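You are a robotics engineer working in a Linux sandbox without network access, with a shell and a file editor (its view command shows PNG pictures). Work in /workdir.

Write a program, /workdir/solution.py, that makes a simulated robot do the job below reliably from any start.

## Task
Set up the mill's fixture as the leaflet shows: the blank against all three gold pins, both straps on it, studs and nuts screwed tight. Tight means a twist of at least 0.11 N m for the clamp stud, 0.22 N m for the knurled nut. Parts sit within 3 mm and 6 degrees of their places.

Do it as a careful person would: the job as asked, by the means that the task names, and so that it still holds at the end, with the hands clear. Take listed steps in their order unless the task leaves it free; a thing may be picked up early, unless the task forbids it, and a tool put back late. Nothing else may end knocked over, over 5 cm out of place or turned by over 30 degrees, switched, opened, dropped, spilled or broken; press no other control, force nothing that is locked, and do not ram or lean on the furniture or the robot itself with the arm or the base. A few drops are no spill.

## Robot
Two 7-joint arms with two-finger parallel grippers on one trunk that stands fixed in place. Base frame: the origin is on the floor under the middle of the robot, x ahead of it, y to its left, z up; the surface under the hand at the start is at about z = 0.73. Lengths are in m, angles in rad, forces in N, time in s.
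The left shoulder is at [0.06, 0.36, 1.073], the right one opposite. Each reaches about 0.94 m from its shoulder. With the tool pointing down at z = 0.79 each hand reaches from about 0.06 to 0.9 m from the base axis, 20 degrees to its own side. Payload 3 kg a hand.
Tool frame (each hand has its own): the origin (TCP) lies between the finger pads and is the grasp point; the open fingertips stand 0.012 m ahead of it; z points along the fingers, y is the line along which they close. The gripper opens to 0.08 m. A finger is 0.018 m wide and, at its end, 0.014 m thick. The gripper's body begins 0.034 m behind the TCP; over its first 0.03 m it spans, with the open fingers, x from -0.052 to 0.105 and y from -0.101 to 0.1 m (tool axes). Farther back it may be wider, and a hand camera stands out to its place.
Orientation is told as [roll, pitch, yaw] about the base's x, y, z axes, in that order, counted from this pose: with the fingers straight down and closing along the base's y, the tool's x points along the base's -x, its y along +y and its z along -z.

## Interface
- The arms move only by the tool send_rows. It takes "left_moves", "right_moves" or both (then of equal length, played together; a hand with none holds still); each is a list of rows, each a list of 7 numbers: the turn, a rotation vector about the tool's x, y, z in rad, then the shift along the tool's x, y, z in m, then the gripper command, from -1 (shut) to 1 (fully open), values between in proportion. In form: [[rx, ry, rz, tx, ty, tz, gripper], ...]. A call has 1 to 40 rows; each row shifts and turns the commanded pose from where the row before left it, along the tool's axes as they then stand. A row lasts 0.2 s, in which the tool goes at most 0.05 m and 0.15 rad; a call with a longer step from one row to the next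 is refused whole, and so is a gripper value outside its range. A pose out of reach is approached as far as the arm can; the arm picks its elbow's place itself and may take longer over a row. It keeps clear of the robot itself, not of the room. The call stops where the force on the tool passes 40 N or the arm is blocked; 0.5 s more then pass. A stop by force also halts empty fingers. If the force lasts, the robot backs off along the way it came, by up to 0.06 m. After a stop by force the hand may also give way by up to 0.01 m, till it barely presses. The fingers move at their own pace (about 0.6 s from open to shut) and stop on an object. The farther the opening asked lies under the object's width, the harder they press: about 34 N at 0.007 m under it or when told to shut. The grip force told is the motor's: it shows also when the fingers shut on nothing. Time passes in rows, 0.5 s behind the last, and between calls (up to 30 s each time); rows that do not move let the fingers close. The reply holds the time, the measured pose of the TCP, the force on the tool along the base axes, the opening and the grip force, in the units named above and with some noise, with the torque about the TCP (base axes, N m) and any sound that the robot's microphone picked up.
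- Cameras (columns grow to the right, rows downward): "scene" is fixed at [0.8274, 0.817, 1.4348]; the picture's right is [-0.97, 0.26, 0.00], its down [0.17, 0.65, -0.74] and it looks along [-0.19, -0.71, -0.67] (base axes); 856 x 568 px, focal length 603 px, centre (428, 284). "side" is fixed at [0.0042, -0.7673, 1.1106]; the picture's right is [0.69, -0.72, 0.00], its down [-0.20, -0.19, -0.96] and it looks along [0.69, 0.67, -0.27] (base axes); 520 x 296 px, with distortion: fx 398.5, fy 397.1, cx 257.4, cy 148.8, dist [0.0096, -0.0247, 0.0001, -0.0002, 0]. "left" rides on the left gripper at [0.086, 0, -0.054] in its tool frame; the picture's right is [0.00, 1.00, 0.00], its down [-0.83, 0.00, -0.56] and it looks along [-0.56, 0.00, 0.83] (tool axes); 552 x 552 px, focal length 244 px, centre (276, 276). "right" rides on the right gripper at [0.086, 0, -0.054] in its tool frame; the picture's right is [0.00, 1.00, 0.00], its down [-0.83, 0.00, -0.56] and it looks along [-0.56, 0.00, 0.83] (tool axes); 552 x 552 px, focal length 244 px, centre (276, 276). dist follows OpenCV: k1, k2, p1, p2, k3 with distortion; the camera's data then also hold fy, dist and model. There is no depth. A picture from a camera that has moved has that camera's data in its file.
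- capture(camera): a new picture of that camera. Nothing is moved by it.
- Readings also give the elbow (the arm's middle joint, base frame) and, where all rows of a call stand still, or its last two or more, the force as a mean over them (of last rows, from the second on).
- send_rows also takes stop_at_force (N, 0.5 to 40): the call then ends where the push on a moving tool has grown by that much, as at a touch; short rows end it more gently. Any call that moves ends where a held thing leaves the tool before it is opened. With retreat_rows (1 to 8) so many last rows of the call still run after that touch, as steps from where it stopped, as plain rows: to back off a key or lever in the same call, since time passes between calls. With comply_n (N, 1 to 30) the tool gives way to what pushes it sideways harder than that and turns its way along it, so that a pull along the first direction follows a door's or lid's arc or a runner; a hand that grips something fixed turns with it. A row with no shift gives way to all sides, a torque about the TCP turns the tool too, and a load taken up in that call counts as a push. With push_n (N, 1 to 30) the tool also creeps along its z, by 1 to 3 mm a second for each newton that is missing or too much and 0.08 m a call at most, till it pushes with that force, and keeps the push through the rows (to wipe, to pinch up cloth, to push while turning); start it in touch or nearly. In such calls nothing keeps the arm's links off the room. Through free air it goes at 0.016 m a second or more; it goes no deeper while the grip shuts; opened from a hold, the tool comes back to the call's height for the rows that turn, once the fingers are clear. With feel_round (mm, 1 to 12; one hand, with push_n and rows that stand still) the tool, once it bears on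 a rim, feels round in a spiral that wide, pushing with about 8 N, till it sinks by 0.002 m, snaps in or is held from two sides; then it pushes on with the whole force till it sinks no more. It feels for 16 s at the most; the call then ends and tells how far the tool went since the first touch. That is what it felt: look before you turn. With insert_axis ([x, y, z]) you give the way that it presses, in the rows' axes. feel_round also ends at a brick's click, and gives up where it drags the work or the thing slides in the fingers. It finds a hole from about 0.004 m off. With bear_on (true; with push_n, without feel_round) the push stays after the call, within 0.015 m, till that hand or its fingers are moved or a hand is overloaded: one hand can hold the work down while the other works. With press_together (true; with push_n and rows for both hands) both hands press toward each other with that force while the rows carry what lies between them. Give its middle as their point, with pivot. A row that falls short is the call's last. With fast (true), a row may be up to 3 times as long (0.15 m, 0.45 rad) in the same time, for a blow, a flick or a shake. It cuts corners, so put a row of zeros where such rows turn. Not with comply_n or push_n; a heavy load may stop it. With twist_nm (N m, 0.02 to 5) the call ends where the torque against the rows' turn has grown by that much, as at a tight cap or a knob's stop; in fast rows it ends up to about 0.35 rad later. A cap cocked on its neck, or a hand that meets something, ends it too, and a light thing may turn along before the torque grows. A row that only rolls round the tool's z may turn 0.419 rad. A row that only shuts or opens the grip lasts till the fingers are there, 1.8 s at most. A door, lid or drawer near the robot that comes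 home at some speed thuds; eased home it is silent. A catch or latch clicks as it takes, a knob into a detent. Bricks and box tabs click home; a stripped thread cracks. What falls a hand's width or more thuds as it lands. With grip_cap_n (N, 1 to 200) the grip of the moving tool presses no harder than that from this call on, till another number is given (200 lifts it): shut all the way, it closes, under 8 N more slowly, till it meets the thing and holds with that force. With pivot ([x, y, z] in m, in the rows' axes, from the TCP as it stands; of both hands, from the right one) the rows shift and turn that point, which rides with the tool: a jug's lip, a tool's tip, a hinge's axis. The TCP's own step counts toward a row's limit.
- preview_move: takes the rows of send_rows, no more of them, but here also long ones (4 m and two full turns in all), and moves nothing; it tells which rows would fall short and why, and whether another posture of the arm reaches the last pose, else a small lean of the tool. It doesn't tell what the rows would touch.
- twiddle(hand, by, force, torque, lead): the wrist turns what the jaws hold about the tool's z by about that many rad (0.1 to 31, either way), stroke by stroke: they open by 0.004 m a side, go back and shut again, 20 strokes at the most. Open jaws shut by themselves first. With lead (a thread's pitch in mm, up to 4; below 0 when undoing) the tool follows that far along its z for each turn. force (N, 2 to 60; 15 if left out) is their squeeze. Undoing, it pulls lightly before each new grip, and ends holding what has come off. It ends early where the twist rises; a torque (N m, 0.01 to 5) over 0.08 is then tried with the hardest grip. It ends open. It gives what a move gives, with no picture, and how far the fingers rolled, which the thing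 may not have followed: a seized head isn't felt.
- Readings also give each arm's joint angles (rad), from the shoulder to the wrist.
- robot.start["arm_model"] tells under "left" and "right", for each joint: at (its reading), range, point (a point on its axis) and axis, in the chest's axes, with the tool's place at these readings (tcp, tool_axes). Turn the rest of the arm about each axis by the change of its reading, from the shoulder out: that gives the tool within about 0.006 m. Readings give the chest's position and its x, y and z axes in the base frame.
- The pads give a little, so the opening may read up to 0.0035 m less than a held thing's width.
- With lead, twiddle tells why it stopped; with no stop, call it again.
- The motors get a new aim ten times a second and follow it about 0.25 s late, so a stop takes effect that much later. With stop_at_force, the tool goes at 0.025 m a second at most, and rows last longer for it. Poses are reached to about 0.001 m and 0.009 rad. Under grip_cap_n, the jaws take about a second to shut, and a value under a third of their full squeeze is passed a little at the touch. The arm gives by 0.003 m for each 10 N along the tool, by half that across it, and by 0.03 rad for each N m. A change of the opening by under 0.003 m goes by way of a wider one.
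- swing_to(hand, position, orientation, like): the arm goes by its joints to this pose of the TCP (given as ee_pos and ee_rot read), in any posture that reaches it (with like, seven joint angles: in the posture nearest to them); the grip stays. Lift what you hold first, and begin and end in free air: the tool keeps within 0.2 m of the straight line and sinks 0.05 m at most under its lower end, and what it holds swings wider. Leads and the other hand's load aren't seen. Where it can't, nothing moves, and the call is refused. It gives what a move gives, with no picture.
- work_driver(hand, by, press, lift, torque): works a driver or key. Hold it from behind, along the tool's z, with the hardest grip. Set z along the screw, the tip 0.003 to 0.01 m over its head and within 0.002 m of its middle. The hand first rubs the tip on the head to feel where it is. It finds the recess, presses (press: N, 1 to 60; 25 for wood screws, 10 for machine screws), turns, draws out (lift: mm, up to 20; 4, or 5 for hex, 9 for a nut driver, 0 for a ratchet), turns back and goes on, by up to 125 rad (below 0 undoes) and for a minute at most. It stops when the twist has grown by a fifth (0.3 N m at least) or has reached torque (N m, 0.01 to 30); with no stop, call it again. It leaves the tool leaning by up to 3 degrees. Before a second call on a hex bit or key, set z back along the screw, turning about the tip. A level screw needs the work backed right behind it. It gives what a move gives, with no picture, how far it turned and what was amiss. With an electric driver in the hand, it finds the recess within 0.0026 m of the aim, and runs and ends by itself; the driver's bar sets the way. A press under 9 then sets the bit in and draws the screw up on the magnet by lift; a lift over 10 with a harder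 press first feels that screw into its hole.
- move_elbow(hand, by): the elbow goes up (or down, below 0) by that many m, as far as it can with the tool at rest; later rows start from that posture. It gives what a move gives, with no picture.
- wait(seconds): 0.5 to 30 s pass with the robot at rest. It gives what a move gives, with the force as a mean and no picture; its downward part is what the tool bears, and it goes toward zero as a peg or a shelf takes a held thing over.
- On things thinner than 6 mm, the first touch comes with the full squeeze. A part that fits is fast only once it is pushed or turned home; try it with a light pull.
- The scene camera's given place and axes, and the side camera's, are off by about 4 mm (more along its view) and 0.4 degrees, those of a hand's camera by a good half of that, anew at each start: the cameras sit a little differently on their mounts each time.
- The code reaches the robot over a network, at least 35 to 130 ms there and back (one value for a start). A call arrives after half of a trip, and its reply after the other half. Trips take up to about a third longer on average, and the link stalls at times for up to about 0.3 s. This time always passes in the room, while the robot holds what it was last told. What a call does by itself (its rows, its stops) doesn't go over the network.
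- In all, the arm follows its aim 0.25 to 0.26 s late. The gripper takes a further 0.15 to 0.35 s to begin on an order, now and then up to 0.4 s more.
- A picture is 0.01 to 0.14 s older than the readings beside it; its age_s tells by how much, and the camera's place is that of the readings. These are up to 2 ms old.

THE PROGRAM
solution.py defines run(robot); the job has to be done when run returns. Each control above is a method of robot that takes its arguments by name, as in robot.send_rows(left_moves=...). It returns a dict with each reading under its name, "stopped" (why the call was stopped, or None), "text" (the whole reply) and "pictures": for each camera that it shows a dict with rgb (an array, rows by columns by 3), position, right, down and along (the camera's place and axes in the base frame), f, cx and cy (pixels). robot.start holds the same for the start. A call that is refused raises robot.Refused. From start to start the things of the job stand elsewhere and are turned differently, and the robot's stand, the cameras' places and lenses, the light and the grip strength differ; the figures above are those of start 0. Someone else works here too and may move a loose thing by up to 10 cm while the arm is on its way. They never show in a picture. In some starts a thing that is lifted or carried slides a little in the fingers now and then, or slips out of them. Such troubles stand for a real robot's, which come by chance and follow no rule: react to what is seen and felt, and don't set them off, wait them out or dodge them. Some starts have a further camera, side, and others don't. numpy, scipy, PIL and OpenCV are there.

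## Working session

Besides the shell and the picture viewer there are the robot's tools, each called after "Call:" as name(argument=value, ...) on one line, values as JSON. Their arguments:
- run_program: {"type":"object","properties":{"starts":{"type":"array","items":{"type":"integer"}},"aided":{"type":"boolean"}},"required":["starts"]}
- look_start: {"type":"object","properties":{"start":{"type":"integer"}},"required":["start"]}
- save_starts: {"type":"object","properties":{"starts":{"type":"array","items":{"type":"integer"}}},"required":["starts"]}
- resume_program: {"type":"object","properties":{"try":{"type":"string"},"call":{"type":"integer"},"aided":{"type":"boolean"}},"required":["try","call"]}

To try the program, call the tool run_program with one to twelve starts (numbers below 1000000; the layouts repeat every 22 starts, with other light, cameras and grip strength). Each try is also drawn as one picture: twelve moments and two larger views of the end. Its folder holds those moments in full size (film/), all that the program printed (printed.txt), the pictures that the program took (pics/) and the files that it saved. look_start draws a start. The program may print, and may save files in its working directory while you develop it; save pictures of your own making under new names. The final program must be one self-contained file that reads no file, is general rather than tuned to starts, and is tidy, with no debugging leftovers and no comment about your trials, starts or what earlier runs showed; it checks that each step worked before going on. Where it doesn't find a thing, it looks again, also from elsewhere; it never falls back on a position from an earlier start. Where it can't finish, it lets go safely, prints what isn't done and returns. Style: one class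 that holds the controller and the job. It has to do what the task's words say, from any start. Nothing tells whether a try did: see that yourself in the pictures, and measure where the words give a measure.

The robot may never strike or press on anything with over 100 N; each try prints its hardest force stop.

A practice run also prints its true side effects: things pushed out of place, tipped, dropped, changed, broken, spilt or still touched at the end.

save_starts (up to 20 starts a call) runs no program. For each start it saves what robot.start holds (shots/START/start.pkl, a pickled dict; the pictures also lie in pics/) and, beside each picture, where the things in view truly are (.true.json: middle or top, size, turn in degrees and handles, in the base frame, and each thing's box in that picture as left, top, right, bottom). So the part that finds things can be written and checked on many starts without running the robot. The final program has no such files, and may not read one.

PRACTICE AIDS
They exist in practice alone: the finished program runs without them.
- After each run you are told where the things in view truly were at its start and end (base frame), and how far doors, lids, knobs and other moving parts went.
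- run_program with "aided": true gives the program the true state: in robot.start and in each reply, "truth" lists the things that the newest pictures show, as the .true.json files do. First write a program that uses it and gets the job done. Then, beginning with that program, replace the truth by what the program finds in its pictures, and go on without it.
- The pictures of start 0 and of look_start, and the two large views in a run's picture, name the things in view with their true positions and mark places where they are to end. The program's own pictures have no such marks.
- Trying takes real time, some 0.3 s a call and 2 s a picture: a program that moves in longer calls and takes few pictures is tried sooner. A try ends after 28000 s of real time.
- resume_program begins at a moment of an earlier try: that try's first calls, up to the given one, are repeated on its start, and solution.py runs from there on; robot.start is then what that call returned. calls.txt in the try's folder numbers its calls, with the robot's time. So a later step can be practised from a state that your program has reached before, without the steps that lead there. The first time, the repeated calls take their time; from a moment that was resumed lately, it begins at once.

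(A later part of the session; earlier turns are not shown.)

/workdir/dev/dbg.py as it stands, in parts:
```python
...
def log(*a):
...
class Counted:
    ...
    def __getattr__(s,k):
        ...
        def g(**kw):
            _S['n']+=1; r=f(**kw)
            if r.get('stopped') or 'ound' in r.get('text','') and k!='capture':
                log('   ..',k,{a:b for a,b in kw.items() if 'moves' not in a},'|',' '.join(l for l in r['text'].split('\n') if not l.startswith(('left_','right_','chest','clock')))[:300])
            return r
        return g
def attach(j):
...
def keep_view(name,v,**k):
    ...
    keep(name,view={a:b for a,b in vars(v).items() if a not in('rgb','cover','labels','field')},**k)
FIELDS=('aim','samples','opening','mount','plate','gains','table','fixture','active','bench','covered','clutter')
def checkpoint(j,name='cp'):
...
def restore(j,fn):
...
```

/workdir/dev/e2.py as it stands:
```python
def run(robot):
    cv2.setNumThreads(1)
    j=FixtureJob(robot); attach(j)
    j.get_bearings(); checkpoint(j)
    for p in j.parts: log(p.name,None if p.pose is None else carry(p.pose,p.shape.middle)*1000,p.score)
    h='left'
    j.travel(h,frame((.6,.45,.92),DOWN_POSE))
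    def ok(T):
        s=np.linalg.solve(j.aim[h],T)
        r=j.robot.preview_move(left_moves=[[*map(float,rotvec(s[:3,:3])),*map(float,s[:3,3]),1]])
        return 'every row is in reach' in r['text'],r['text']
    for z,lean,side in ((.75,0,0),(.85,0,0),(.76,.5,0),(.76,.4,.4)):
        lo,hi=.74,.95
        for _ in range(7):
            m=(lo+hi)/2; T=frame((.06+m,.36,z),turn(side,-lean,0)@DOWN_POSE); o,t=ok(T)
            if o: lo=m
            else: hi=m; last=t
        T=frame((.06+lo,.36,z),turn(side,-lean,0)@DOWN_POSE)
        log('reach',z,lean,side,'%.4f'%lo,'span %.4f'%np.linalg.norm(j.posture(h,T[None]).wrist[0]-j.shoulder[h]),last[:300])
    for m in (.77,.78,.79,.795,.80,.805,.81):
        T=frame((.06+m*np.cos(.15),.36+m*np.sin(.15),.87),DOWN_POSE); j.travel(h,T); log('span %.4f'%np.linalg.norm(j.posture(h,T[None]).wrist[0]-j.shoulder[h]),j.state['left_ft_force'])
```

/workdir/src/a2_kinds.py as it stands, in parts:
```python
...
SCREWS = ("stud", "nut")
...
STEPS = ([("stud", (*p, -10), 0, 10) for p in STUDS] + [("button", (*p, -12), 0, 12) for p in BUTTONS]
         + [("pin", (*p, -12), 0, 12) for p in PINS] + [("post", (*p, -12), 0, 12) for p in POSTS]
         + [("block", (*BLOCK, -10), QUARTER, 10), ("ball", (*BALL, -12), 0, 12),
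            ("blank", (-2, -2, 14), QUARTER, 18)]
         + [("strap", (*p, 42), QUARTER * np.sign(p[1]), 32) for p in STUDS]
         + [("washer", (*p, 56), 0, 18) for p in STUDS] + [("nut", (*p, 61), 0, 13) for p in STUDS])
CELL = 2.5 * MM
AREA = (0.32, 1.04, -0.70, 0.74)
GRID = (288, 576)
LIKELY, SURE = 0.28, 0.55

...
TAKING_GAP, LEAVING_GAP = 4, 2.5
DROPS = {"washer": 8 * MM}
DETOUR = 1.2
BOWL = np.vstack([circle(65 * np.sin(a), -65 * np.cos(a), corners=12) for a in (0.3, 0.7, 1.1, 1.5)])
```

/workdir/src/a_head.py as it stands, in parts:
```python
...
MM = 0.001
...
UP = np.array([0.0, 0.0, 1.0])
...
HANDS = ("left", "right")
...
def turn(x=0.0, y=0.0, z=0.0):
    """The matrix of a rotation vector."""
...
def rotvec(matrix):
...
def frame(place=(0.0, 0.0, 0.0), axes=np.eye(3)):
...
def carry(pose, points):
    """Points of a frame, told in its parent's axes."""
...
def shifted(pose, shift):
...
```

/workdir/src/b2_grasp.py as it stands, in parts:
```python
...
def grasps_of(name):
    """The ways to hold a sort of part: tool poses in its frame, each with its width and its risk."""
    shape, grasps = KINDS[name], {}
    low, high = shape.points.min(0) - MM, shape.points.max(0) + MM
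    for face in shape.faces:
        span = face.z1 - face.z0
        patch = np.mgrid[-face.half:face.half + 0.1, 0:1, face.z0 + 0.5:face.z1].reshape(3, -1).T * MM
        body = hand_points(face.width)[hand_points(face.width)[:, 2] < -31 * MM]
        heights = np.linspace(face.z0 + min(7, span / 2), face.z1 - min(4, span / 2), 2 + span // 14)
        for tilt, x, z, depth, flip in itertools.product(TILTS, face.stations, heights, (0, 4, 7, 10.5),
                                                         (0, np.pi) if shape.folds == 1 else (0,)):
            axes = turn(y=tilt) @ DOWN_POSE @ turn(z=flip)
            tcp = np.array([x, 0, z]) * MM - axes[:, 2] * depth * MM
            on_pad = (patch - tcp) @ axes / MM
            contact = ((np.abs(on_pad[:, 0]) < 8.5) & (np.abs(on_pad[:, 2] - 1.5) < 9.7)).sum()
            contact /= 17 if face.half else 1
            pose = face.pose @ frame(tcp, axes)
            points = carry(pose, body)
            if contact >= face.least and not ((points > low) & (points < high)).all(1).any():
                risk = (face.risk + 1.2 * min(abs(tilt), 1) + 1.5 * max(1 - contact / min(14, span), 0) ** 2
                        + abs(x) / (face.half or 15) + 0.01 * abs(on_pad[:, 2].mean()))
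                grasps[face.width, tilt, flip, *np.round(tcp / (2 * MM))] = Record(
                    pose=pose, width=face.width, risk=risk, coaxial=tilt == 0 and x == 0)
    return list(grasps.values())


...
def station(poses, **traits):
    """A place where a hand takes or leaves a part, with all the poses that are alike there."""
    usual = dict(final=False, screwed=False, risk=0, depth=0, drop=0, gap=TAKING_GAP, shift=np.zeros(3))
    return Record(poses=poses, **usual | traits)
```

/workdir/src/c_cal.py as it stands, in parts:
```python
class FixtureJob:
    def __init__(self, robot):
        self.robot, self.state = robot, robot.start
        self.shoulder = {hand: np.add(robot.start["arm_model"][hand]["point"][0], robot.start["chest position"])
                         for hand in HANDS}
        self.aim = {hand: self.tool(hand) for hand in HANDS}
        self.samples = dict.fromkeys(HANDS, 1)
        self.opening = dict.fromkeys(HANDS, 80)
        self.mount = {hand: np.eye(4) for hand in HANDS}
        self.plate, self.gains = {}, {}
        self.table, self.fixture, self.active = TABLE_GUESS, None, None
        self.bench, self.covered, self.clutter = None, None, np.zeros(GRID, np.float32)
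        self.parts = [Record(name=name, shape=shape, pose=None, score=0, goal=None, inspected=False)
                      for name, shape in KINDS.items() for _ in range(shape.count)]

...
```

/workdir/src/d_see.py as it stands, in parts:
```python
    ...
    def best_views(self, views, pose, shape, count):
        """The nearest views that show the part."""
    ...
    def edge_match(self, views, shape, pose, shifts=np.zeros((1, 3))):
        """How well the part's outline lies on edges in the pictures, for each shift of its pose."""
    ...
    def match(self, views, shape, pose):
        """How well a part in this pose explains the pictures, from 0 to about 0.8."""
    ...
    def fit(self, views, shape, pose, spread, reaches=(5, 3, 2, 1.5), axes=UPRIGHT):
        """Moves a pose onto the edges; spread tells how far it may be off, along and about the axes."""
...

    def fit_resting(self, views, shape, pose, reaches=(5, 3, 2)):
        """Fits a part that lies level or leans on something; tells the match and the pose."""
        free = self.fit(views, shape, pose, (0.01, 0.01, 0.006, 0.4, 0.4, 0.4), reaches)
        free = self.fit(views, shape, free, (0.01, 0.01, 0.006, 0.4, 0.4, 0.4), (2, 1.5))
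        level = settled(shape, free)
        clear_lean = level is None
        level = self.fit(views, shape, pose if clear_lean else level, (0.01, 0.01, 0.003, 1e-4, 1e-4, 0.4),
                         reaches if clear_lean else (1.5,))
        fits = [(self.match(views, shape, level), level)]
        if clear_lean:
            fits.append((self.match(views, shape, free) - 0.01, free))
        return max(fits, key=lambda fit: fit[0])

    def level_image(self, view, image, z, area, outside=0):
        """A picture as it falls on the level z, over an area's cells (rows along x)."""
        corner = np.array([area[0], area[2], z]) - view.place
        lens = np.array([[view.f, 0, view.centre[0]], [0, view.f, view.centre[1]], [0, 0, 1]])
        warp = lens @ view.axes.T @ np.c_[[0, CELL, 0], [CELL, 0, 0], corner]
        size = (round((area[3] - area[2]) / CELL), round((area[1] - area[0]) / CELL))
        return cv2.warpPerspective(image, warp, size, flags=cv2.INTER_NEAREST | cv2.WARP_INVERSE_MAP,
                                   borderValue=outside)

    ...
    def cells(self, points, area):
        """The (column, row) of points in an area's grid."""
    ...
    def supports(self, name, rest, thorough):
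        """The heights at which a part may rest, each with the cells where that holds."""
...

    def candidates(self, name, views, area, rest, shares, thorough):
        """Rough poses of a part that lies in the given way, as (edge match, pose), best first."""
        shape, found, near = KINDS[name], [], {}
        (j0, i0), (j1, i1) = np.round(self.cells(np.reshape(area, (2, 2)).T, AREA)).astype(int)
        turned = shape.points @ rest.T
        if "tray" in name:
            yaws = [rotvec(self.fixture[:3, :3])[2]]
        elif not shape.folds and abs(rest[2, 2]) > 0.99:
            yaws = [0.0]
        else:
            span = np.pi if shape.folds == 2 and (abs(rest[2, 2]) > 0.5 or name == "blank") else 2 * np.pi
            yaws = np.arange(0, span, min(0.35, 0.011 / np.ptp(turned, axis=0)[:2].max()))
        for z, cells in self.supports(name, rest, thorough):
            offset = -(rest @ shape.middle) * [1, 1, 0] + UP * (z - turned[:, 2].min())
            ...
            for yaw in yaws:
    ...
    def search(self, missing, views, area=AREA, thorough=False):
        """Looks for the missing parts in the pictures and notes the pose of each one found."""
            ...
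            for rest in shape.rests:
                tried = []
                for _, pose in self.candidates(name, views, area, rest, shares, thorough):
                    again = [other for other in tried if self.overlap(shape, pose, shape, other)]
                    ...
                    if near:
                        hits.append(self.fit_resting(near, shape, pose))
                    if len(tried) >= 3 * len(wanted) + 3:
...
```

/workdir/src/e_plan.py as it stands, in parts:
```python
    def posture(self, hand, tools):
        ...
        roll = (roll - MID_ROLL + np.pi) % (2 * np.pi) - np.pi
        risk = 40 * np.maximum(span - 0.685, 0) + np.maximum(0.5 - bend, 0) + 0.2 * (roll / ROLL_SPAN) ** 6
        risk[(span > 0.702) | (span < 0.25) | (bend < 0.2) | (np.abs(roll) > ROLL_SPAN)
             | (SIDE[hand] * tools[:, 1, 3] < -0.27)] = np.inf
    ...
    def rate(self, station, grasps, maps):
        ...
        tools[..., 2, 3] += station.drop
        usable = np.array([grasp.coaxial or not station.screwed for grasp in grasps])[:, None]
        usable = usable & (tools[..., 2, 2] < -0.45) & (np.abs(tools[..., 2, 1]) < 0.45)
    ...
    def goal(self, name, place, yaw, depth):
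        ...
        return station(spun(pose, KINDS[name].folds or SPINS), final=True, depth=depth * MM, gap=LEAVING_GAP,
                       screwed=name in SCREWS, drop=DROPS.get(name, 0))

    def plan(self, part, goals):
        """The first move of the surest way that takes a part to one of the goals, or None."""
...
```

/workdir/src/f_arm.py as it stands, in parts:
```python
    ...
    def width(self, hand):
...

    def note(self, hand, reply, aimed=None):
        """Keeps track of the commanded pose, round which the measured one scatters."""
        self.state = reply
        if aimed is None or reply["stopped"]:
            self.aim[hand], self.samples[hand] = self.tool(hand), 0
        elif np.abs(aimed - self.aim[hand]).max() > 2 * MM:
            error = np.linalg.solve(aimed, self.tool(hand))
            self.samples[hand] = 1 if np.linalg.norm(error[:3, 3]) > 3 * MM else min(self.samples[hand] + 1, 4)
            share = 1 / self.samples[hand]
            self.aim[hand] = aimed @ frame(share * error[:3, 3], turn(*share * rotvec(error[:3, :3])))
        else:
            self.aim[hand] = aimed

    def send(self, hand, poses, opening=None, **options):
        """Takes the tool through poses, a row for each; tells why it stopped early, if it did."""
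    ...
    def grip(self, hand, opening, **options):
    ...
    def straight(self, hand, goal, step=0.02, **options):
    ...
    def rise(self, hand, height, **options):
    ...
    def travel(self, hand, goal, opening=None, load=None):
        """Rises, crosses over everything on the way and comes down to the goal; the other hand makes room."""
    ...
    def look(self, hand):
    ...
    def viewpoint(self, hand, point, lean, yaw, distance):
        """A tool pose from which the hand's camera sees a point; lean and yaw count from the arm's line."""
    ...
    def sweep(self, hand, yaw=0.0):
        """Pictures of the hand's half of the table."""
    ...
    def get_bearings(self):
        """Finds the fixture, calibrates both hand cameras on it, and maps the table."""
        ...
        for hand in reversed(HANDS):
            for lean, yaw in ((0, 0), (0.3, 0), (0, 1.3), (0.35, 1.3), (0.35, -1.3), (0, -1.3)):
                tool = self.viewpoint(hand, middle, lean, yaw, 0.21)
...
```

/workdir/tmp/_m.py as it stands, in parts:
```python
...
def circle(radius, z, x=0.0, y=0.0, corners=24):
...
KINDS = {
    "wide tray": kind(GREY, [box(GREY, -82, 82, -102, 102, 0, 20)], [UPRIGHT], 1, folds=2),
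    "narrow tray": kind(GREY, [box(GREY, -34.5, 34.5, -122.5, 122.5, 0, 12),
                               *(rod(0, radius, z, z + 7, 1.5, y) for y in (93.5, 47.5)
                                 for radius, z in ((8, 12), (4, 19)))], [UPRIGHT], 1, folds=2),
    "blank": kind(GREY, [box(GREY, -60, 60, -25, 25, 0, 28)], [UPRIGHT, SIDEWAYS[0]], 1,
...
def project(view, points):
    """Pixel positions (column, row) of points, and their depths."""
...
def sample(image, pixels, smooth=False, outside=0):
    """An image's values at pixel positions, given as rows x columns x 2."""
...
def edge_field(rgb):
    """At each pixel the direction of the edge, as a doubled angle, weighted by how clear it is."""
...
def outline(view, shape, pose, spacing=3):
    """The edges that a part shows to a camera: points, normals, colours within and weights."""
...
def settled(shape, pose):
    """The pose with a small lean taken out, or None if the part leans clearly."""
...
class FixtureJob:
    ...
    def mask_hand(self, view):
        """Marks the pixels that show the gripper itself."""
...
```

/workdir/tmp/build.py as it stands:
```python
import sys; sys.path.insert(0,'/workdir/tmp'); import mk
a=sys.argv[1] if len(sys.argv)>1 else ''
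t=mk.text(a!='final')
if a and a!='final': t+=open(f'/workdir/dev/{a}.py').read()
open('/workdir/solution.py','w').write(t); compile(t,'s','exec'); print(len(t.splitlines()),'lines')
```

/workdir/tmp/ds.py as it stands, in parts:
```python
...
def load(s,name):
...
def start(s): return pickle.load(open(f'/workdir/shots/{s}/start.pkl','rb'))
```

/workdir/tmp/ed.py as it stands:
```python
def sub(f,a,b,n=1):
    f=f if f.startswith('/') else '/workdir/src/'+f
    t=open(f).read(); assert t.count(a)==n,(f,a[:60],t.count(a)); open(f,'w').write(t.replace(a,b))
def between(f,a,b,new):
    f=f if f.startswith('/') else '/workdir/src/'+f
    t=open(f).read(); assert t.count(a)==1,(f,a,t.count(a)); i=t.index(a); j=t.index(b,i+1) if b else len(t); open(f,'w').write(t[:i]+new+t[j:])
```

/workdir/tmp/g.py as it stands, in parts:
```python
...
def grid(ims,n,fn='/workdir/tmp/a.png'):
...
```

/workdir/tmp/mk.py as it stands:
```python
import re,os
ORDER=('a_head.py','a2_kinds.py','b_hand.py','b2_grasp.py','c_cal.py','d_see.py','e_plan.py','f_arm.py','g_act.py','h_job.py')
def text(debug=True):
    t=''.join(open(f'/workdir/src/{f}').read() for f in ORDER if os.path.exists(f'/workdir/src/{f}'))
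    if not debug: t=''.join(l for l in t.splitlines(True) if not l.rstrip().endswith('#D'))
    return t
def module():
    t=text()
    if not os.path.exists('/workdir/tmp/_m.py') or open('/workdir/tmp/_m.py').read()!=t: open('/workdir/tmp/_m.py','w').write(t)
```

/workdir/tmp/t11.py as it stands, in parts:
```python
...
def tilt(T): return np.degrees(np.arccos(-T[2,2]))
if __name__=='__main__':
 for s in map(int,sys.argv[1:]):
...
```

```bash
cd /workdir/src; python - <<'E'
import sys; sys.path.insert(0,'/workdir/tmp')
from ed import *
between('f_arm.py','    def note(','    def send(','''    def note(self, hand, reply, aimed=None):
        """Keeps track of the commanded pose, round which the measured one scatters."""
        self.state, doubt = reply, self.doubt[hand]
        if aimed is None or reply["stopped"]:
            self.aim[hand], doubt[:] = self.tool(hand), (20, 2)
            return
        error = np.linalg.solve(aimed, self.tool(hand))
        way = np.linalg.norm((aimed - self.aim[hand])[:3, 3])
        doubt += 0.02 + np.array([doubt[1] * (8 * way) ** 2 + 20 * (np.linalg.norm(error[:3, 3]) > 3 * MM), 0])
        trust = doubt / (doubt + 1) * (way > MM)
        doubt *= 1 - trust
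        self.aim[hand] = aimed @ frame(trust[0] * error[:3, 3], turn(*trust[1] * rotvec(error[:3, :3])))

''')
sub('c_cal.py','self.samples = dict.fromkeys(HANDS, 1)','self.doubt = {hand: np.ones(2) for hand in HANDS}')
sub('/workdir/dev/dbg.py',"'samples'","'doubt'")
sub('f_arm.py','(0.35, 1.3), (0.35, -1.3)','(0.3, 1.3), (0.3, -1.3)')
sub('e_plan.py','40 * np.maximum(span - 0.685, 0)','40 * np.maximum(span - 0.695, 0)')
sub('e_plan.py','span > 0.702','span > 0.713')
sub('e_plan.py','[grasp.coaxial or not station.screwed for grasp in grasps]','[grasp.tilt <= station.tilt and grasp.offset <= station.offset for grasp in grasps]')
sub('e_plan.py','''screwed=name in SCREWS, drop=DROPS.get(name, 0))''','''**LIMITS.get(name, {}))''')
sub('b2_grasp.py','coaxial=tilt == 0 and x == 0','tilt=abs(tilt), offset=abs(x)')
sub('b2_grasp.py','screwed=False, ','tilt=np.inf, offset=np.inf, ')
sub('a2_kinds.py','DROPS = {"washer": 8 * MM}','LIMITS = {"stud": dict(tilt=0), "nut": dict(tilt=0), "blank": dict(offset=10), "washer": dict(drop=8 * MM)}')
# snap to the support
sub('d_see.py','def candidates(self, name, views, area, rest, shares, thorough):','def candidates(self, name, views, area, rest, shares, levels):')
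sub('d_see.py','for z, cells in self.supports(name, rest, thorough):','for z, cells in levels:')
sub('d_see.py','''                tried = []
                for _, pose in self.candidates(name, views, area, rest, shares, thorough):''','''                tried, levels = [], self.supports(name, rest, thorough)
                for _, pose in self.candidates(name, views, area, rest, shares, levels):''')
sub('d_see.py','self.fit_resting(near, shape, pose))','self.fit_resting(near, shape, pose, levels))')
between('d_see.py','    def fit_resting(','    def level_image(','''    def fit_resting(self, views, shape, pose, levels):
        """Fits a part that lies level or leans on something; tells the match and the pose."""
        free = self.fit(views, shape, pose, (0.01, 0.01, 0.006, 0.4, 0.4, 0.4), (5, 3, 2))
        free = self.fit(views, shape, free, (0.01, 0.01, 0.006, 0.4, 0.4, 0.4), (2, 1.5))
        level = settled(shape, free)
        clear_lean = level is None
        level = self.fit(views, shape, pose if clear_lean else level, (0.01, 0.01, 0.003, 1e-4, 1e-4, 0.4),
                         (5, 3, 2) if clear_lean else (1.5,))
        fits = [(self.match(views, shape, level), level)]
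        if clear_lean:
            fits.append((self.match(views, shape, free) - 0.02, free))
        score, pose = max(fits, key=lambda fit: fit[0])
        points = carry(pose, shape.points)
        foot = points[points[:, 2] < points[:, 2].min() + MM].mean(0)
        gaps = [z - points[:, 2].min() for z, cells in levels if sample(cells, self.cells(foot, AREA)[None, None])[0, 0]]
        gap = min(gaps, key=abs, default=np.inf)
        if abs(gap) < 4 * MM:
            pose = self.fit(views, shape, shifted(pose, gap * UP), (0.003, 0.003, 1e-5, 1e-4, 1e-4, 0.1), (2,))
        return score, pose

''')
E
cat > g_act.py <<'E'

    # Finding a part again

    def inspect(self, part, point, radius, distance):
        """Looks for a part round a point, from three sides."""
        reach = {hand: np.linalg.norm(point - self.shoulder[hand]) - 0.1 * (hand == self.active) for hand in HANDS}
        hand, views = min(reach, key=reach.get), []
        for yaw in (1.3, 0, -1.3):
            self.travel(hand, self.viewpoint(hand, point, 0, yaw, distance), 80)
            views.append(self.look(hand))
            keep_view("inspect_" + part.name, views[-1])  #D
        corners = np.round(self.cells(point + [[-radius], [radius]], AREA)[:, ::-1]).clip(0, GRID)
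        part.pose, part.score = None, 0
        self.search([part], views, (corners * CELL + [AREA[0], AREA[2]]).T.ravel(), thorough=True)
        log("inspect", part.name, point * 1000, radius, "->", part.score, *describe(part))  #D

    def find(self, part, point):
        """Finds a part and its exact pose: near a point, else round about, else anywhere on the table."""
        for attempt in range(4):
            if point is not None:
                self.inspect(part, point, 0.035, 0.17)
                if part.score > CLEAR - 0.04 * attempt:
                    part.inspected = True
                    return
            if attempt == 0 and point is not None:
                self.inspect(part, point, 0.16, 0.28)
            elif attempt < 3:
                self.search_table(part, (0, 0.9, -0.9)[attempt])
            point = None if part.pose is None else carry(part.pose, part.shape.middle)
        raise RuntimeError(f"a {part.name} cannot be found")

    def search_table(self, part, yaw):
        views = [view for hand in sorted(HANDS, key=lambda hand: hand != self.active) for view in self.sweep(hand, yaw)]
        part.pose, part.score = None, 0
        self.search([part], views, thorough=True)

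    # Taking and leaving

    def take(self, move):
        """Grips a part and lifts it; tells whether it is in the hand."""
        hand, part, grasp = move.hand, move.part, move.grasp
        if not self.travel(hand, shifted(move.source @ grasp.pose, HOVER * UP), grasp.width + 2 * TAKING_GAP):
            return False
        view = self.look(hand)
        seen = self.fit([view], part.shape, move.source, (0.004, 0.004, 1e-5, 1e-4, 1e-4, 0.1 if part.shape.folds or abs(move.source[2, 2]) < 0.9 else 1e-4), (7, 4, 2, 1.5))
        score = self.match([view], part.shape, seen)
        strayed = np.linalg.norm(carry(seen, part.shape.points) - carry(move.source, part.shape.points), axis=1).max()
        keep_view("hover_" + part.name, view, name_=part.name, prior=move.source, pose=seen)  #D
        log("hover", part.name, "score", score, "moved", (seen - move.source)[:3, 3] * 1000, strayed * 1000, "others", [(p.name, round(float(self.match([view], p.shape, p.pose)), 2)) for p in self.parts if p is not part and p.pose is not None and not p.goal and "tray" not in p.name and np.linalg.norm((p.pose - seen)[:3, 3]) < 0.15 and self.best_views([view], p.pose, p.shape, 1)])  #D
        if (score < LIKELY or strayed > 4 * MM) and not part.inspected or score < 0.15:
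            return False
        part.pose = seen if strayed < 4 * MM else move.source
        tool = part.pose @ grasp.pose
        self.straight(hand, shifted(tool, (HOVER - 0.012) * UP))
        self.straight(hand, tool, stop_at_force=4)
        log("down", (self.tool(hand) - tool)[:3, 3] * 1000, self.state[hand + "_ft_force"])  #D
        if self.tool(hand)[2, 3] - tool[2, 3] < 3 * MM:
            if self.state["stopped"]:
                self.rise(hand, 0.7 * MM)
            self.grip(hand, 0)
            log("gripped", self.width(hand), grasp.width, self.state[hand + "_ft_force"], self.state[hand + "_finger_force"])  #D
            if -3.5 < self.width(hand) - grasp.width < 1.5:
                part.held = np.linalg.solve(self.tool(hand), part.pose)
                part.held[1, 3] -= carry(part.held, part.shape.middle)[1]
                if move.shift.any():
                    self.rise(hand, 2 * MM)
                    self.straight(hand, shifted(self.aim[hand], move.shift), stop_at_force=15)
                if not self.rise(hand, 0.03, stop_at_force=15) and self.holds(hand, grasp):
                    log("lifted", self.width(hand), self.state[hand + "_ft_force"])  #D
                    return True
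        self.let_go(hand, grasp.width + 2 * TAKING_GAP)
        return False

    def holds(self, hand, grasp):
        return self.width(hand) > grasp.width - 4

    def let_go(self, hand, opening):
        self.grip(hand, opening)
        self.rise(hand, HOVER)

    def check_hold(self, hand, part):
        """Measures how the part sits between the fingers."""
        view, tool = self.look(hand), self.tool(hand)
        pose = self.fit([view], part.shape, tool @ part.held, (0.002, 0.0002, 0.002, 0.002, 0.05, 0.002), (8, 4, 2, 1.5), tool[:3, :3])
        held = np.linalg.solve(tool, pose)
        keep_view("held_" + part.name, view, name_=part.name, prior=tool @ part.held, pose=pose, tool=tool)  #D
        log("held", part.name, "edges", self.edge_match([view], part.shape, tool @ part.held)[0], self.edge_match([view], part.shape, pose)[0], "shift", (carry(held, part.shape.middle) - carry(part.held, part.shape.middle)) * 1000, "turn", np.degrees(rotvec(held[:3, :3] @ part.held[:3, :3].T)))  #D
        part.held = held

    def leave(self, move):
        """Brings the held part to its goal and fits it there; tells whether it got there."""
        hand, part, goal = move.hand, move.part, move.goal
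        target = self.plate[hand] @ np.linalg.solve(self.fixture, move.target) if goal.depth else move.target

        def tool_at(height):
            return shifted(target, height * UP) @ np.linalg.inv(part.held)

        def height():
            return (self.tool(hand) @ part.held - target)[2, 3]

        if not self.travel(hand, tool_at(goal.depth + 0.025), load=part) or not self.holds(hand, move.grasp):
            return False
        self.check_hold(hand, part)
        self.straight(hand, tool_at(goal.depth + 0.012))
        self.straight(hand, tool_at(goal.depth + 0.005))
        log("above", (self.tool(hand) - tool_at(goal.depth + 0.005))[:3, 3] * 1000)  #D
        self.straight(hand, tool_at(-4 * MM), stop_at_force=5)
        log("touch", height() * 1000, (self.tool(hand) - tool_at(0))[:2, 3] * 1000, self.state[hand + "_ft_force"])  #D
        return True
E
cat >> ../dev/dbg.py <<'E'
def describe(p):
    if p.pose is None: return [None]
    return [(p.pose[:3,:3]@p.shape.middle+p.pose[:3,3])*1000,'tilt %.0f'%np.degrees(np.arccos(np.clip(p.pose[2,2],-1,1)))]
def brief(j,h,tag=''):
    s=j.state; log(tag,'pos',np.array(s[h+'_ee_pos'])*1000,'q7 %.2f'%s[h+'_joint angles'][6],'F',s[h+'_ft_force'],'T',s[h+'_wrist_torque'],'w %.1f'%(s[h+'_width']*1000),'grip',s[h+'_finger_force'],s['stopped'])
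E
python - <<'E'
import sys; sys.path.insert(0,'/workdir/tmp')
from ed import *
sub('a2_kinds.py','LIKELY, SURE = 0.28, 0.55','LIKELY, CLEAR, SURE = 0.28, 0.45, 0.55')
sub('a2_kinds.py','DETOUR = 1.2','DETOUR = 1.2\nHOVER = 0.055')
E
cat > ../dev/e3.py <<'E'

def run(robot):
    cv2.setNumThreads(1)
    j=FixtureJob(robot); attach(j)
    j.get_bearings(); checkpoint(j)
    for p in j.parts: log(p.name,*describe(p),p.score)
    p=[p for p in j.parts if p.name=='stud'][0]
    m=j.plan(p,[j.goal(*STEPS[0])])
    if j.take(m): j.leave(m)
    checkpoint(j)
E
python ../tmp/build.py e3
```

```text
1224 lines
```

Call:
run_program(starts=[9])

```text
start 9: the program ran to its end; ended at 122 s after 62 calls; force stops 0; side effects: fx stud0 is still touched; picture: runs/013_start9/film.png
truly, at the start (base frame, m): rest button middle [0.463, 0.316, 0.743], turned 40.0 degrees; locating pin middle [0.617, 0.469, 0.752], turned 140.0 degrees; rest button middle [0.447, 0.148, 0.743], turned 80.0 degrees; locating pin middle [0.58, 0.304, 0.76], turned -90.0 degrees; rest button middle [0.488, 0.368, 0.743], turned 109.0 degrees; locating pin middle [0.58, 0.256, 0.76], turned -90.0 degrees; datum ball middle [0.72, 0.042, 0.755], turned -162.0 degrees; setting block middle [0.743, -0.258, 0.746], turned 130.0 degrees; flat blank middle [0.53, -0.212, 0.744], turned 2.0 degrees; heel post middle [0.446, 0.401, 0.757], turned -16.0 degrees; toe strap middle [0.59, -0.313, 0.737], turned -23.0 degrees; thick washer middle [0.68, -0.243, 0.752], turned -90.0 degrees; heel post middle [0.844, 0.332, 0.757], turned 8.0 degrees; toe strap middle [0.501, -0.465, 0.737], turned -129.0 degrees; thick washer middle [0.68, -0.289, 0.752], turned -90.0 degrees; clamp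 stud middle [0.632, 0.352, 0.782], turned -90.0 degrees
truly, at the end (base frame, m): rest button middle [0.463, 0.316, 0.743], turned 40.0 degrees; locating pin middle [0.617, 0.469, 0.752], turned 140.0 degrees; rest button middle [0.447, 0.148, 0.743], turned 80.0 degrees; locating pin middle [0.58, 0.304, 0.76], turned -90.0 degrees; rest button middle [0.488, 0.368, 0.743], turned 109.0 degrees; locating pin middle [0.58, 0.256, 0.76], turned -90.0 degrees; datum ball middle [0.72, 0.042, 0.755], turned -162.0 degrees; setting block middle [0.743, -0.258, 0.746], turned 130.0 degrees; flat blank middle [0.53, -0.212, 0.744], turned 2.0 degrees; heel post middle [0.446, 0.401, 0.757], turned -16.0 degrees; toe strap middle [0.59, -0.313, 0.737], turned -23.0 degrees; thick washer middle [0.68, -0.243, 0.752], turned -90.0 degrees; heel post middle [0.844, 0.332, 0.757], turned 8.0 degrees; toe strap middle [0.501, -0.465, 0.737], turned -129.0 degrees; thick washer middle [0.68, -0.289, 0.752], turned -90.0 degrees; clamp stud middle [0.615, 0.073, 0.831], turned -121.0 degrees
```

```bash
cd /workdir/runs/013_start9; cat log.txt | grep -v search | cut -c1-220 | awk 'NR>14'; tail -3 calls.txt | cut -c1-200; ls
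cat > /workdir/tmp/v.py <<'E'
"""v.py file.pkl ... : overlays prior (red) and fitted (green) outlines"""
import sys,pickle,cv2,numpy as np; sys.path.insert(0,'/workdir/tmp')
import mk; mk.module()
from _m import *
import g
J=FixtureJob.__new__(FixtureJob)
def getview(f):
    d=pickle.load(open(f,'rb')); v=Record(**d['view']); v.rgb=np.ascontiguousarray(cv2.imread(f[:-4]+'.png')[:,:,::-1]); J.mask_hand(v); v.field=edge_field(v.rgb); return v,d
def draw(v,shape,poses,size=420,r=None,text=''):
    pose=poses[-1][0]; px=project(v,carry(pose,shape.points))[0]; u0=(px.max(0)+px.min(0))/2; r=r or int(max(np.ptp(px,axis=0).max()*.65,45)); k=size/(2*r)
    im=cv2.resize(cv2.getRectSubPix(v.rgb,(2*r,2*r),tuple(map(float,u0)))[:,:,::-1],(size,size),interpolation=cv2.INTER_CUBIC)
    for po,co in poses:
        pts,n,c,w=outline(v,shape,po,3); px=project(v,pts)[0]; vis=sample(v.cover,px[None],outside=255)[0]<255
        for q,ok in zip((px-(u0-(r-.5))+.5)*k-.5,vis):
            if ok: cv2.circle(im,(int(q[0]*16),int(q[1]*16)),16,co,-1,cv2.LINE_AA,4)
    im=np.ascontiguousarray(im[::-1,::-1]); cv2.putText(im,text,(3,14),0,.45,(0,255,255)); return im
if __name__=='__main__':
    ims=[]; n=len(sys.argv)-1; size=420 if n<=8 else 300
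    for f in sys.argv[1:]:
        f=f[:-4]+'.pkl'; v,d=getview(f); t=f.split('start')[-1][:-4]
        if 'pose' in d: ims.append(draw(v,KINDS[d['name_']],[(d['prior'],(0,0,255)),(d['pose'],(0,255,0))],size,text=t))
        else:
            im=cv2.resize(v.rgb[::-1,::-1,::-1],(size,size),interpolation=cv2.INTER_AREA); cv2.putText(im,t,(3,14),0,.45,(0,255,255)); ims.append(im)
    g.grid(ims,min(n,4 if n<=8 else 6))
E
python /workdir/tmp/v.py $PWD/*_h*.pkl
```

```text
  27   45.5    59    1   travel right [611.47 -20.9  924.65] level 0.827 10 err [-0.57 -0.5   1.15] [ 0.21 -0.34 -0.33] [ 0.51  0.46  0.04  1.83 -0.02  0.86  0.02]
  29   47.8    62    1   travel right [577.77 -41.62 917.09] level 0.829 8 err [-0.37  0.22 -0.19] [-0.22 -0.01 -0.08] [ 0.51  0.29  0.04  2.22 -0.04  0.33  0.03]
  31   51.9    68    1   travel right [617.37 -23.18 924.65] level 0.833 17 err [-0.17 -0.32  0.05] [-0.06  0.19  0.07] [ 0.34  0.48  0.23  1.8  -0.14  0.88 -1.22]
  33   54.1    71    1   travel right [583.52 -43.99 918.22] level 0.843 8 err [-0.62  0.29  0.28] [-0.36 -0.24 -0.09] [ 0.31  0.31  0.22  2.2  -0.18  0.34 -1.18]
  35   59.8    79    1   travel right [578.25 -35.42 918.22] level 0.843 25 err [ 0.05 -0.08  0.08] [-0.33  0.19  0.1 ] [ 0.81  0.31 -0.24  2.2   0.17  0.35  1.19]
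  37   62.1    83    2   travel right [612.09 -14.61 924.65] level 0.843 8 err [-1.19 -0.49  0.45] [-0.19 -0.5   0.18] [ 0.78  0.48 -0.25  1.81  0.14  0.87  1.22]
  38   62.1    85    2 calibrated right 0.35 [614.89 -20.34 790.92] [1.08 0.14 4.91]
  39   66.8    89    2   travel right [ 400. -500. 1050.] level 0.827 19 err [ 0.7  2.5 -2.1] [-0.2  0.2  0.2] [ 0.34 -0.68 -0.68  2.64 -0.46  1.11 -0.01]
  40   71.4    95    2   travel left [611.6  -15.22 924.65] level 0.827 20 err [ 1.1   1.52 -0.45] [0.17 0.25 0.06] [ 0.47  0.52  0.14  1.73 -0.09  0.9   0.05]
  42   73.7    98    2   travel left [578.9    7.03 917.09] level 0.829 8 err [ 0.1   1.57 -0.29] [-0.16  0.11  0.4 ] [ 0.45  0.34  0.14  2.15 -0.11  0.35  0.08]
  44   77.8   104    2   travel left [611.93 -21.54 924.65] level 0.833 17 err [ 0.27 -0.36 -1.65] [ 0.    0.   -0.44] [ 0.68  0.53 -0.08  1.71  0.05  0.9   1.27]
  46   80.0   107    2   travel left [579.09   0.81 918.22] level 0.843 8 err [-0.19 -0.51 -1.52] [ 0.26  0.11 -0.38] [ 0.69  0.35 -0.08  2.13  0.06  0.36  1.27]
  48   85.7   114    2   travel left [584.75   9.14 918.22] level 0.843 25 err [-0.85 -0.44 -1.12] [ 0.07  0.15 -0.1 ] [ 0.16  0.38  0.42  2.12 -0.36  0.39 -1.05]
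  50   88.0   117    2   travel left [617.6  -13.21 924.65] level 0.843 8 err [ 0.4  -0.79 -0.85] [ 0.    0.   -0.34] [ 0.24  0.57  0.41  1.7  -0.27  0.93 -1.15]
  51   88.0   118    2 calibrated left 0.34 [614.38 -19.99 789.7 ] [-1.56 -3.41 -5.5 ]
  51   88.0   135   19 wide tray [579.77 279.41 740.31] tilt 0 0.79
  51   88.0   135   19 narrow tray [ 679.66 -335.73  743.31] tilt 0 0.75
  51   88.0   135   19 blank [ 529.88 -211.99  744.31] tilt 0 0.78
  51   88.0   135   19 strap [ 501.11 -465.7   737.31] tilt 0 0.79
  51   88.0   135   19 strap [ 590.7  -313.38  737.31] tilt 0 0.76
  51   88.0   135   19 block [ 742.93 -258.34  746.31] tilt 0 0.67
  51   88.0   135   19 nut [ 693.01 -362.61  752.81] tilt 0 0.80
  51   88.0   135   19 nut [ 692.03 -441.61  752.81] tilt 0 0.77
  51   88.0   135   19 post [842.57 331.9  757.31] tilt 0 0.85
  51   88.0   135   19 post [445.84 400.96 757.31] tilt 0 0.78
  51   88.0   135   19 pin [579.31 304.14 760.31] tilt 0 0.78
  51   88.0   135   19 pin [579.47 255.92 760.31] tilt 0 0.77
  51   88.0   135   19 pin [617.06 469.6  752.31] tilt 0 0.74
  51   88.0   135   19 button [446.16 147.53 743.31] tilt 0 0.82
  51   88.0   135   19 button [462.69 315.71 743.31] tilt 0 0.81
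  51   88.0   135   19 button [488.07 367.99 743.31] tilt 0 0.71
  51   88.0   135   19 stud [631.62 351.87 782.31] tilt 0 0.60
  51   88.0   135   19 stud [631.35 304.08 782.31] tilt 0 0.59
  51   88.0   135   19 ball [719.79  41.9  755.3 ] tilt 0 0.55
  51   88.0   135   19 washer [ 679.84 -243.29  752.81] tilt 0 0.66
  51   88.0   135   19 washer [ 679.86 -289.49  752.81] tilt 0 0.65
  52  109.7   155   19   travel left [631.62 351.87 864.31] level 0.827 15 err [ 1.68 -0.47  0.99] [-0.15  0.13 -0.33] [-0.08  0.38  0.1   2.14 -0.06  0.63 -0.64]
  53  109.7   157   19 hover stud score 0.56 moved [-0.31  0.45 -0.  ] 0.55 others [('pin', 0.7), ('pin', 0.62), ('pin', 0.58), ('button', 0.78), ('stud', 0.6)]
  55  112.9   160   19 down [-0.31  0.37 -0.81] [-0.7, 0.3, 0.7]
  56  114.0   161   19 gripped 9.10 10 [-0.6, -0.2, 0.2] 41.10
  57  115.8   164   19 lifted 9.10 [0.0, -0.4, -1.2]
  58  119.4   171   19   travel left [614.22  73.46 882.89] level 0.913 15 err [-0.32  0.94 -0.39] [-0.18 -0.38  0.44] [ 0.2   0.48  0.29  1.94 -0.19  0.74 -0.62]
  59  119.4   172   20 held stud edges 0.57 0.66 shift [-0.17 -0.04  0.3 ] turn [ 0.   -0.89  0.  ]
  61  121.0   175   20 above [ 0.66 -0.24 -0.6 ]
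  62  121.0   178   20    .. send_rows {'stop_at_force': 5} | left joints allow a turn about the tool's z of: [3.491, -3.316] stopped in row 1 (left hand): the force on the tool changed by as much as was asked; the comma
  62  122.2   178   20 touch 9.10 [0.26 0.86] [-0.4, 0.8, 0.1]
60 120.3 s send_rows
61 121.0 s send_rows
62 122.2 s send_rows
0051_cp.z
0053_hover_stud.pkl
0053_hover_stud.png
0059_held_stud.pkl
0059_held_stud.png
0062_cp.z
calls.txt
film
film.png
log.txt
pics
printed.txt
solution.py
```

View /workdir/tmp/a.png

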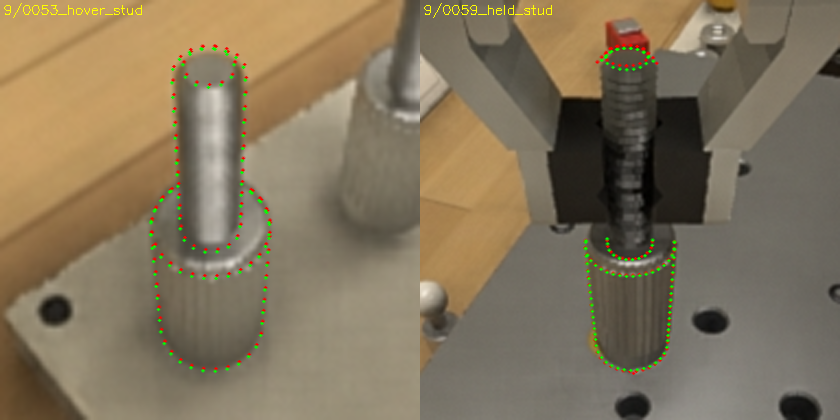

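```bash
cd /workdir; python - <<'E'
import sys; sys.path.insert(0,'/workdir/tmp')
from ed import *
sub('/workdir/dev/dbg.py',"""' '.join(l for l in r['text'].split('\\n') if not l.startswith(('left_','right_','chest','clock')))[:300])""","""' '.join(l for l in r['text'].split('\\n') if not l.startswith(('left_','right_','chest','clock','left joints','right joints')))[:500])""")
E
cat > dev/e4.py <<'E'

def run(robot):
    cv2.setNumThreads(1)
    j=FixtureJob(robot); attach(j); restore(j,'/workdir/runs/013_start9/0062_cp.z')
    h='left'; log(robot.start['text'][-600:])
    z0=j.tool(h)[2,3]; axis=j.tool(h)[:2,3].copy()
    def rolls(a,step=.41):
        n=int(abs(a)/step)+1
        return [j.aim[h]@frame(axes=turn(z=a*(k+1)/n)) for k in range(n)]
    def q7(): return j.state[h+'_joint angles'][6]
    j.send(h,[j.aim[h]]*2,push_n=6); brief(j,h,'push')
    for k in range(10):
        j.send(h,rolls(q7()+3.4),push_n=5,twist_nm=.08); brief(j,h,'stroke %.2f'%((j.tool(h)[2,3]-z0)*1000))
        if j.state['stopped']: break
        j.grip(h,18); brief(j,h,'open')
        j.send(h,rolls(q7()-1.8)); brief(j,h,'back')
        j.grip(h,0,grip_cap_n=15); brief(j,h,'shut')
    checkpoint(j)
    j.send(h,[j.aim[h]]*3); brief(j,h,'rest')
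E
python tmp/build.py e4
```

```text
1233 lines
```

Call:
resume_program(try="013_start9", call=62)

```text
start 9: the program ran to its end; ended at 226 s after 42 calls; force stops 0; side effects: fx stud0 is still touched; picture: runs/014_start9/film.png
truly, at the start (base frame, m): rest button middle [0.463, 0.316, 0.743], turned 40.0 degrees; locating pin middle [0.617, 0.469, 0.752], turned 140.0 degrees; rest button middle [0.447, 0.148, 0.743], turned 80.0 degrees; locating pin middle [0.58, 0.304, 0.76], turned -90.0 degrees; rest button middle [0.488, 0.368, 0.743], turned 109.0 degrees; locating pin middle [0.58, 0.256, 0.76], turned -90.0 degrees; datum ball middle [0.72, 0.042, 0.755], turned -162.0 degrees; setting block middle [0.743, -0.258, 0.746], turned 130.0 degrees; flat blank middle [0.53, -0.212, 0.744], turned 2.0 degrees; heel post middle [0.446, 0.401, 0.757], turned -16.0 degrees; toe strap middle [0.59, -0.313, 0.737], turned -23.0 degrees; thick washer middle [0.68, -0.243, 0.752], turned -90.0 degrees; heel post middle [0.844, 0.332, 0.757], turned 8.0 degrees; toe strap middle [0.501, -0.465, 0.737], turned -129.0 degrees; thick washer middle [0.68, -0.289, 0.752], turned -90.0 degrees; clamp stud middle [0.632, 0.352, 0.782], turned -90.0 degrees
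truly, at the end (base frame, m): rest button middle [0.463, 0.316, 0.743], turned 40.0 degrees; locating pin middle [0.617, 0.469, 0.752], turned 140.0 degrees; rest button middle [0.447, 0.148, 0.743], turned 80.0 degrees; locating pin middle [0.58, 0.304, 0.76], turned -90.0 degrees; rest button middle [0.488, 0.368, 0.743], turned 109.0 degrees; locating pin middle [0.58, 0.256, 0.76], turned -90.0 degrees; datum ball middle [0.72, 0.042, 0.755], turned -162.0 degrees; setting block middle [0.743, -0.258, 0.746], turned 130.0 degrees; flat blank middle [0.53, -0.212, 0.744], turned 2.0 degrees; heel post middle [0.446, 0.401, 0.757], turned -16.0 degrees; toe strap middle [0.59, -0.313, 0.737], turned -23.0 degrees; thick washer middle [0.68, -0.243, 0.752], turned -90.0 degrees; heel post middle [0.844, 0.332, 0.757], turned 8.0 degrees; toe strap middle [0.501, -0.465, 0.737], turned -129.0 degrees; thick washer middle [0.68, -0.289, 0.752], turned -90.0 degrees; clamp stud middle [0.615, 0.073, 0.825], turned 176.0 degrees
```

```bash
cd /workdir/runs/014_start9; cat log.txt | cut -c1-420; cat printed.txt
```

```text
  62  121.8     0    0 73, 1.048]
right_ee_rot: [0.002, 0.0, 0.0]
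right_ft_force: [1.1, -0.4, 0.0]
right_wrist_torque: [0.0, 0.02, 0.02]
right_width: 0.0799
right_finger_force: 0.1
right_joint angles: [0.346, -0.686, -0.684, 2.637, -0.461, 1.114, -0.002]
right_elbow: [-0.0667, -0.4587, 1.3563]
left joints allow a turn about the tool's z of: [3.491, -3.316]
chest position: [0.0001, 0.0001, 1.073]
chest axes: [[1.0, 0.0, 0.0], [0.0, 1.0, 0.0], [0.0, 0.0, 1.0]]
stopped in row 1 (left hand): the force on the tool changed by as much as was asked; the commanded pose now lies on the row's line, as far along as the tool got
  63  122.7     2    0 push pos [614.5  74.4 857.1] q7 -0.60 F [-3.4, 3.2, 3.8] T [0.0, -0.04, -0.01] w 9.5 grip 40.80 None
  64  125.3     7    0 stroke -0.90 pos [615.8  71.9 856.2] q7 -3.14 F [0.1, -1.8, 4.1] T [-0.05, -0.07, 0.01] w 9.5 grip 41.30 None
  65  127.3    11    0 open pos [615.7  71.9 856.1] q7 -3.14 F [0.1, -0.1, -0.9] T [0.02, 0.02, 0.02] w 18.0 grip 0.00 None
  66  130.4    14    0 back pos [615.   74.6 853.2] q7 1.35 F [0.6, 0.3, -1.5] T [-0.02, -0.01, -0.03] w 18.0 grip 0.10 None
  67  132.0    17    0 shut pos [615.4  73.6 853.1] q7 1.34 F [3.1, -1.6, 0.3] T [-0.04, -0.07, 0.01] w 9.4 grip 24.00 None
  68  135.9    25    0 stroke -5.30 pos [614.6  73.6 851.8] q7 -2.95 F [-1.3, -0.5, 4.4] T [-0.07, -0.03, -0.02] w 9.4 grip 24.30 None
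  69  137.5    27    0 open pos [614.5  73.5 851.8] q7 -2.95 F [0.4, 0.0, 0.0] T [0.01, -0.01, 0.04] w 18.5 grip 0.10 None
  70  140.6    31    0 back pos [614.6  73.8 849.6] q7 1.35 F [-0.3, -0.4, -0.2] T [0.0, 0.02, -0.03] w 18.5 grip 0.00 None
  71  142.3    34    0 shut pos [615.4  73.5 849.8] q7 1.35 F [2.6, -1.5, -0.4] T [-0.07, -0.08, -0.02] w 9.3 grip 24.30 None
  72  146.3    42    0 stroke -8.50 pos [614.6  73.3 848.6] q7 -2.95 F [-1.8, 0.9, 4.8] T [-0.1, 0.0, -0.04] w 9.3 grip 24.00 None
  73  147.7    45    0 open pos [614.5  73.2 848.6] q7 -2.95 F [-0.6, -0.6, -0.1] T [0.02, 0.02, -0.03] w 18.3 grip 0.00 None
  74  150.6    49    0 back pos [615.1  73.8 846.8] q7 1.35 F [-0.4, 0.5, 0.9] T [-0.06, 0.03, 0.0] w 18.3 grip 0.10 None
  75  152.4    52    0 shut pos [615.3  73.7 846.8] q7 1.35 F [1.6, -1.0, 3.2] T [-0.11, -0.07, 0.03] w 9.2 grip 23.90 None
  76  156.3    62    0 stroke -11.40 pos [614.6  73.4 845.7] q7 -2.94 F [-0.6, -0.7, 4.4] T [-0.09, -0.01, 0.03] w 9.2 grip 23.40 None
  77  157.9    66    0 open pos [614.5  73.3 845.6] q7 -2.94 F [-0.2, -0.2, 0.4] T [0.01, -0.02, 0.02] w 18.2 grip 0.10 None
  78  160.9    72    0 back pos [615.5  73.3 846.5] q7 1.35 F [-0.9, -1.4, 4.3] T [-0.08, -0.01, -0.02] w 18.1 grip 0.10 None
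  79  162.4    74    0 shut pos [615.7  73.7 846.5] q7 1.34 F [-1.9, 0.9, 5.3] T [-0.09, -0.08, -0.02] w 9.2 grip 23.10 None
  80  166.5    84    0 stroke -11.70 pos [614.5  73.7 845.4] q7 -2.94 F [-2.2, 0.1, 4.1] T [0.02, 0.06, 0.0] w 9.2 grip 23.20 None
  81  168.0    88    0 open pos [614.4  73.7 845.3] q7 -2.94 F [0.2, 0.0, -0.1] T [-0.05, 0.01, 0.03] w 18.3 grip 0.00 None
  82  172.1    93    0 back pos [616.1  73.8 845.8] q7 1.33 F [-1.0, -0.3, 3.8] T [-0.02, -0.04, -0.01] w 17.8 grip 0.10 None
  83  173.6    96    0 shut pos [615.9  74.  845.9] q7 1.34 F [-1.9, 0.4, 3.5] T [-0.19, -0.14, -0.03] w 9.4 grip 26.20 None
  84  177.6   106    1 stroke -12.60 pos [614.1  73.7 844.5] q7 -2.95 F [-6.2, 3.1, 4.1] T [-0.02, 0.16, -0.02] w 9.3 grip 26.60 None
  85  179.2   109    1 open pos [614.   73.6 844.5] q7 -2.95 F [0.8, -0.4, 0.0] T [0.0, 0.01, 0.03] w 18.3 grip 0.00 None
  86  182.1   114    1 back pos [616.3  73.9 845.5] q7 1.34 F [-1.0, -0.7, 4.5] T [0.01, -0.01, -0.01] w 17.5 grip 0.10 None
  87  183.5   116    1 shut pos [616.1  74.2 845.4] q7 1.34 F [-2.8, 1.9, 6.0] T [-0.08, -0.16, -0.02] w 9.5 grip 25.90 None
  88  187.4   125    1 stroke -12.60 pos [613.8  74.  844.5] q7 -2.94 F [-5.0, 2.1, 2.7] T [-0.13, -0.07, -0.01] w 9.5 grip 25.60 None
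  89  188.8   127    1 open pos [613.7  73.9 844.4] q7 -2.94 F [-0.2, -0.3, 1.1] T [0.0, 0.03, -0.01] w 18.6 grip 0.00 None
  90  191.9   131    1 back pos [615.7  73.6 844.6] q7 1.34 F [1.0, -1.7, 3.5] T [0.01, -0.01, -0.04] w 18.4 grip 0.30 None
  91  193.7   133    1 shut pos [615.4  73.5 844.8] q7 1.33 F [-0.2, -0.4, 2.7] T [-0.04, -0.09, 0.02] w 9.3 grip 23.80 None
  92  197.5   142    1 stroke -13.60 pos [614.6  73.5 843.5] q7 -2.94 F [-1.4, -1.3, 3.7] T [0.01, 0.13, 0.0] w 9.3 grip 24.00 None
  93  199.1   145    1 open pos [614.5  73.4 843.4] q7 -2.94 F [0.4, -0.6, -0.1] T [-0.03, -0.02, 0.0] w 18.6 grip 0.00 None
  94  202.0   148    1 back pos [616.   73.5 844.1] q7 1.35 F [-1.6, -0.4, 3.1] T [-0.02, 0.01, 0.0] w 17.4 grip 0.20 None
  95  203.6   151    1 shut pos [615.9  73.8 844.1] q7 1.34 F [-2.7, 2.0, 4.8] T [-0.08, -0.14, 0.02] w 9.2 grip 26.10 None
  96  207.5   159    1 stroke -13.90 pos [614.2  73.8 843.2] q7 -2.93 F [-1.6, 0.5, 4.1] T [-0.06, 0.04, 0.02] w 9.2 grip 26.50 None
  97  209.1   161    1 open pos [614.1  73.8 843.1] q7 -2.93 F [-0.1, 0.4, 0.2] T [0.0, -0.01, 0.0] w 18.2 grip 0.10 None
  98  212.1   165    1 back pos [616.1  73.6 843.3] q7 1.34 F [1.3, 0.2, 1.7] T [0.04, 0.0, 0.0] w 18.3 grip 0.40 None
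  99  213.9   168    1 shut pos [615.7  73.7 843.6] q7 1.33 F [-0.9, 0.8, 3.0] T [-0.09, -0.11, -0.01] w 9.4 grip 24.30 None
 100  217.7   173    1 stroke -14.60 pos [614.2  73.6 842.5] q7 -2.94 F [-6.7, 3.7, 5.8] T [-0.1, -0.07, -0.05] w 9.4 grip 24.40 None
 101  219.7   175    1 open pos [614.1  73.6 842.5] q7 -2.94 F [-0.7, 0.3, 0.6] T [-0.05, 0.01, 0.0] w 18.7 grip 0.00 None
 102  222.7   177    1 back pos [616.6  74.2 843. ] q7 1.34 F [0.7, 1.7, 3.3] T [0.05, 0.02, -0.06] w 18.6 grip 0.30 None
 103  224.4   180    1 shut pos [615.9  74.2 843. ] q7 1.34 F [-1.1, 0.5, 3.9] T [-0.07, -0.06, 0.0] w 9.5 grip 24.50 None
 104  225.6   181    1 rest pos [615.9  74.1 843. ] q7 1.34 F [-2.8, 1.1, 4.2] T [-0.09, -0.09, 0.0] w 9.5 grip 25.40 None
```

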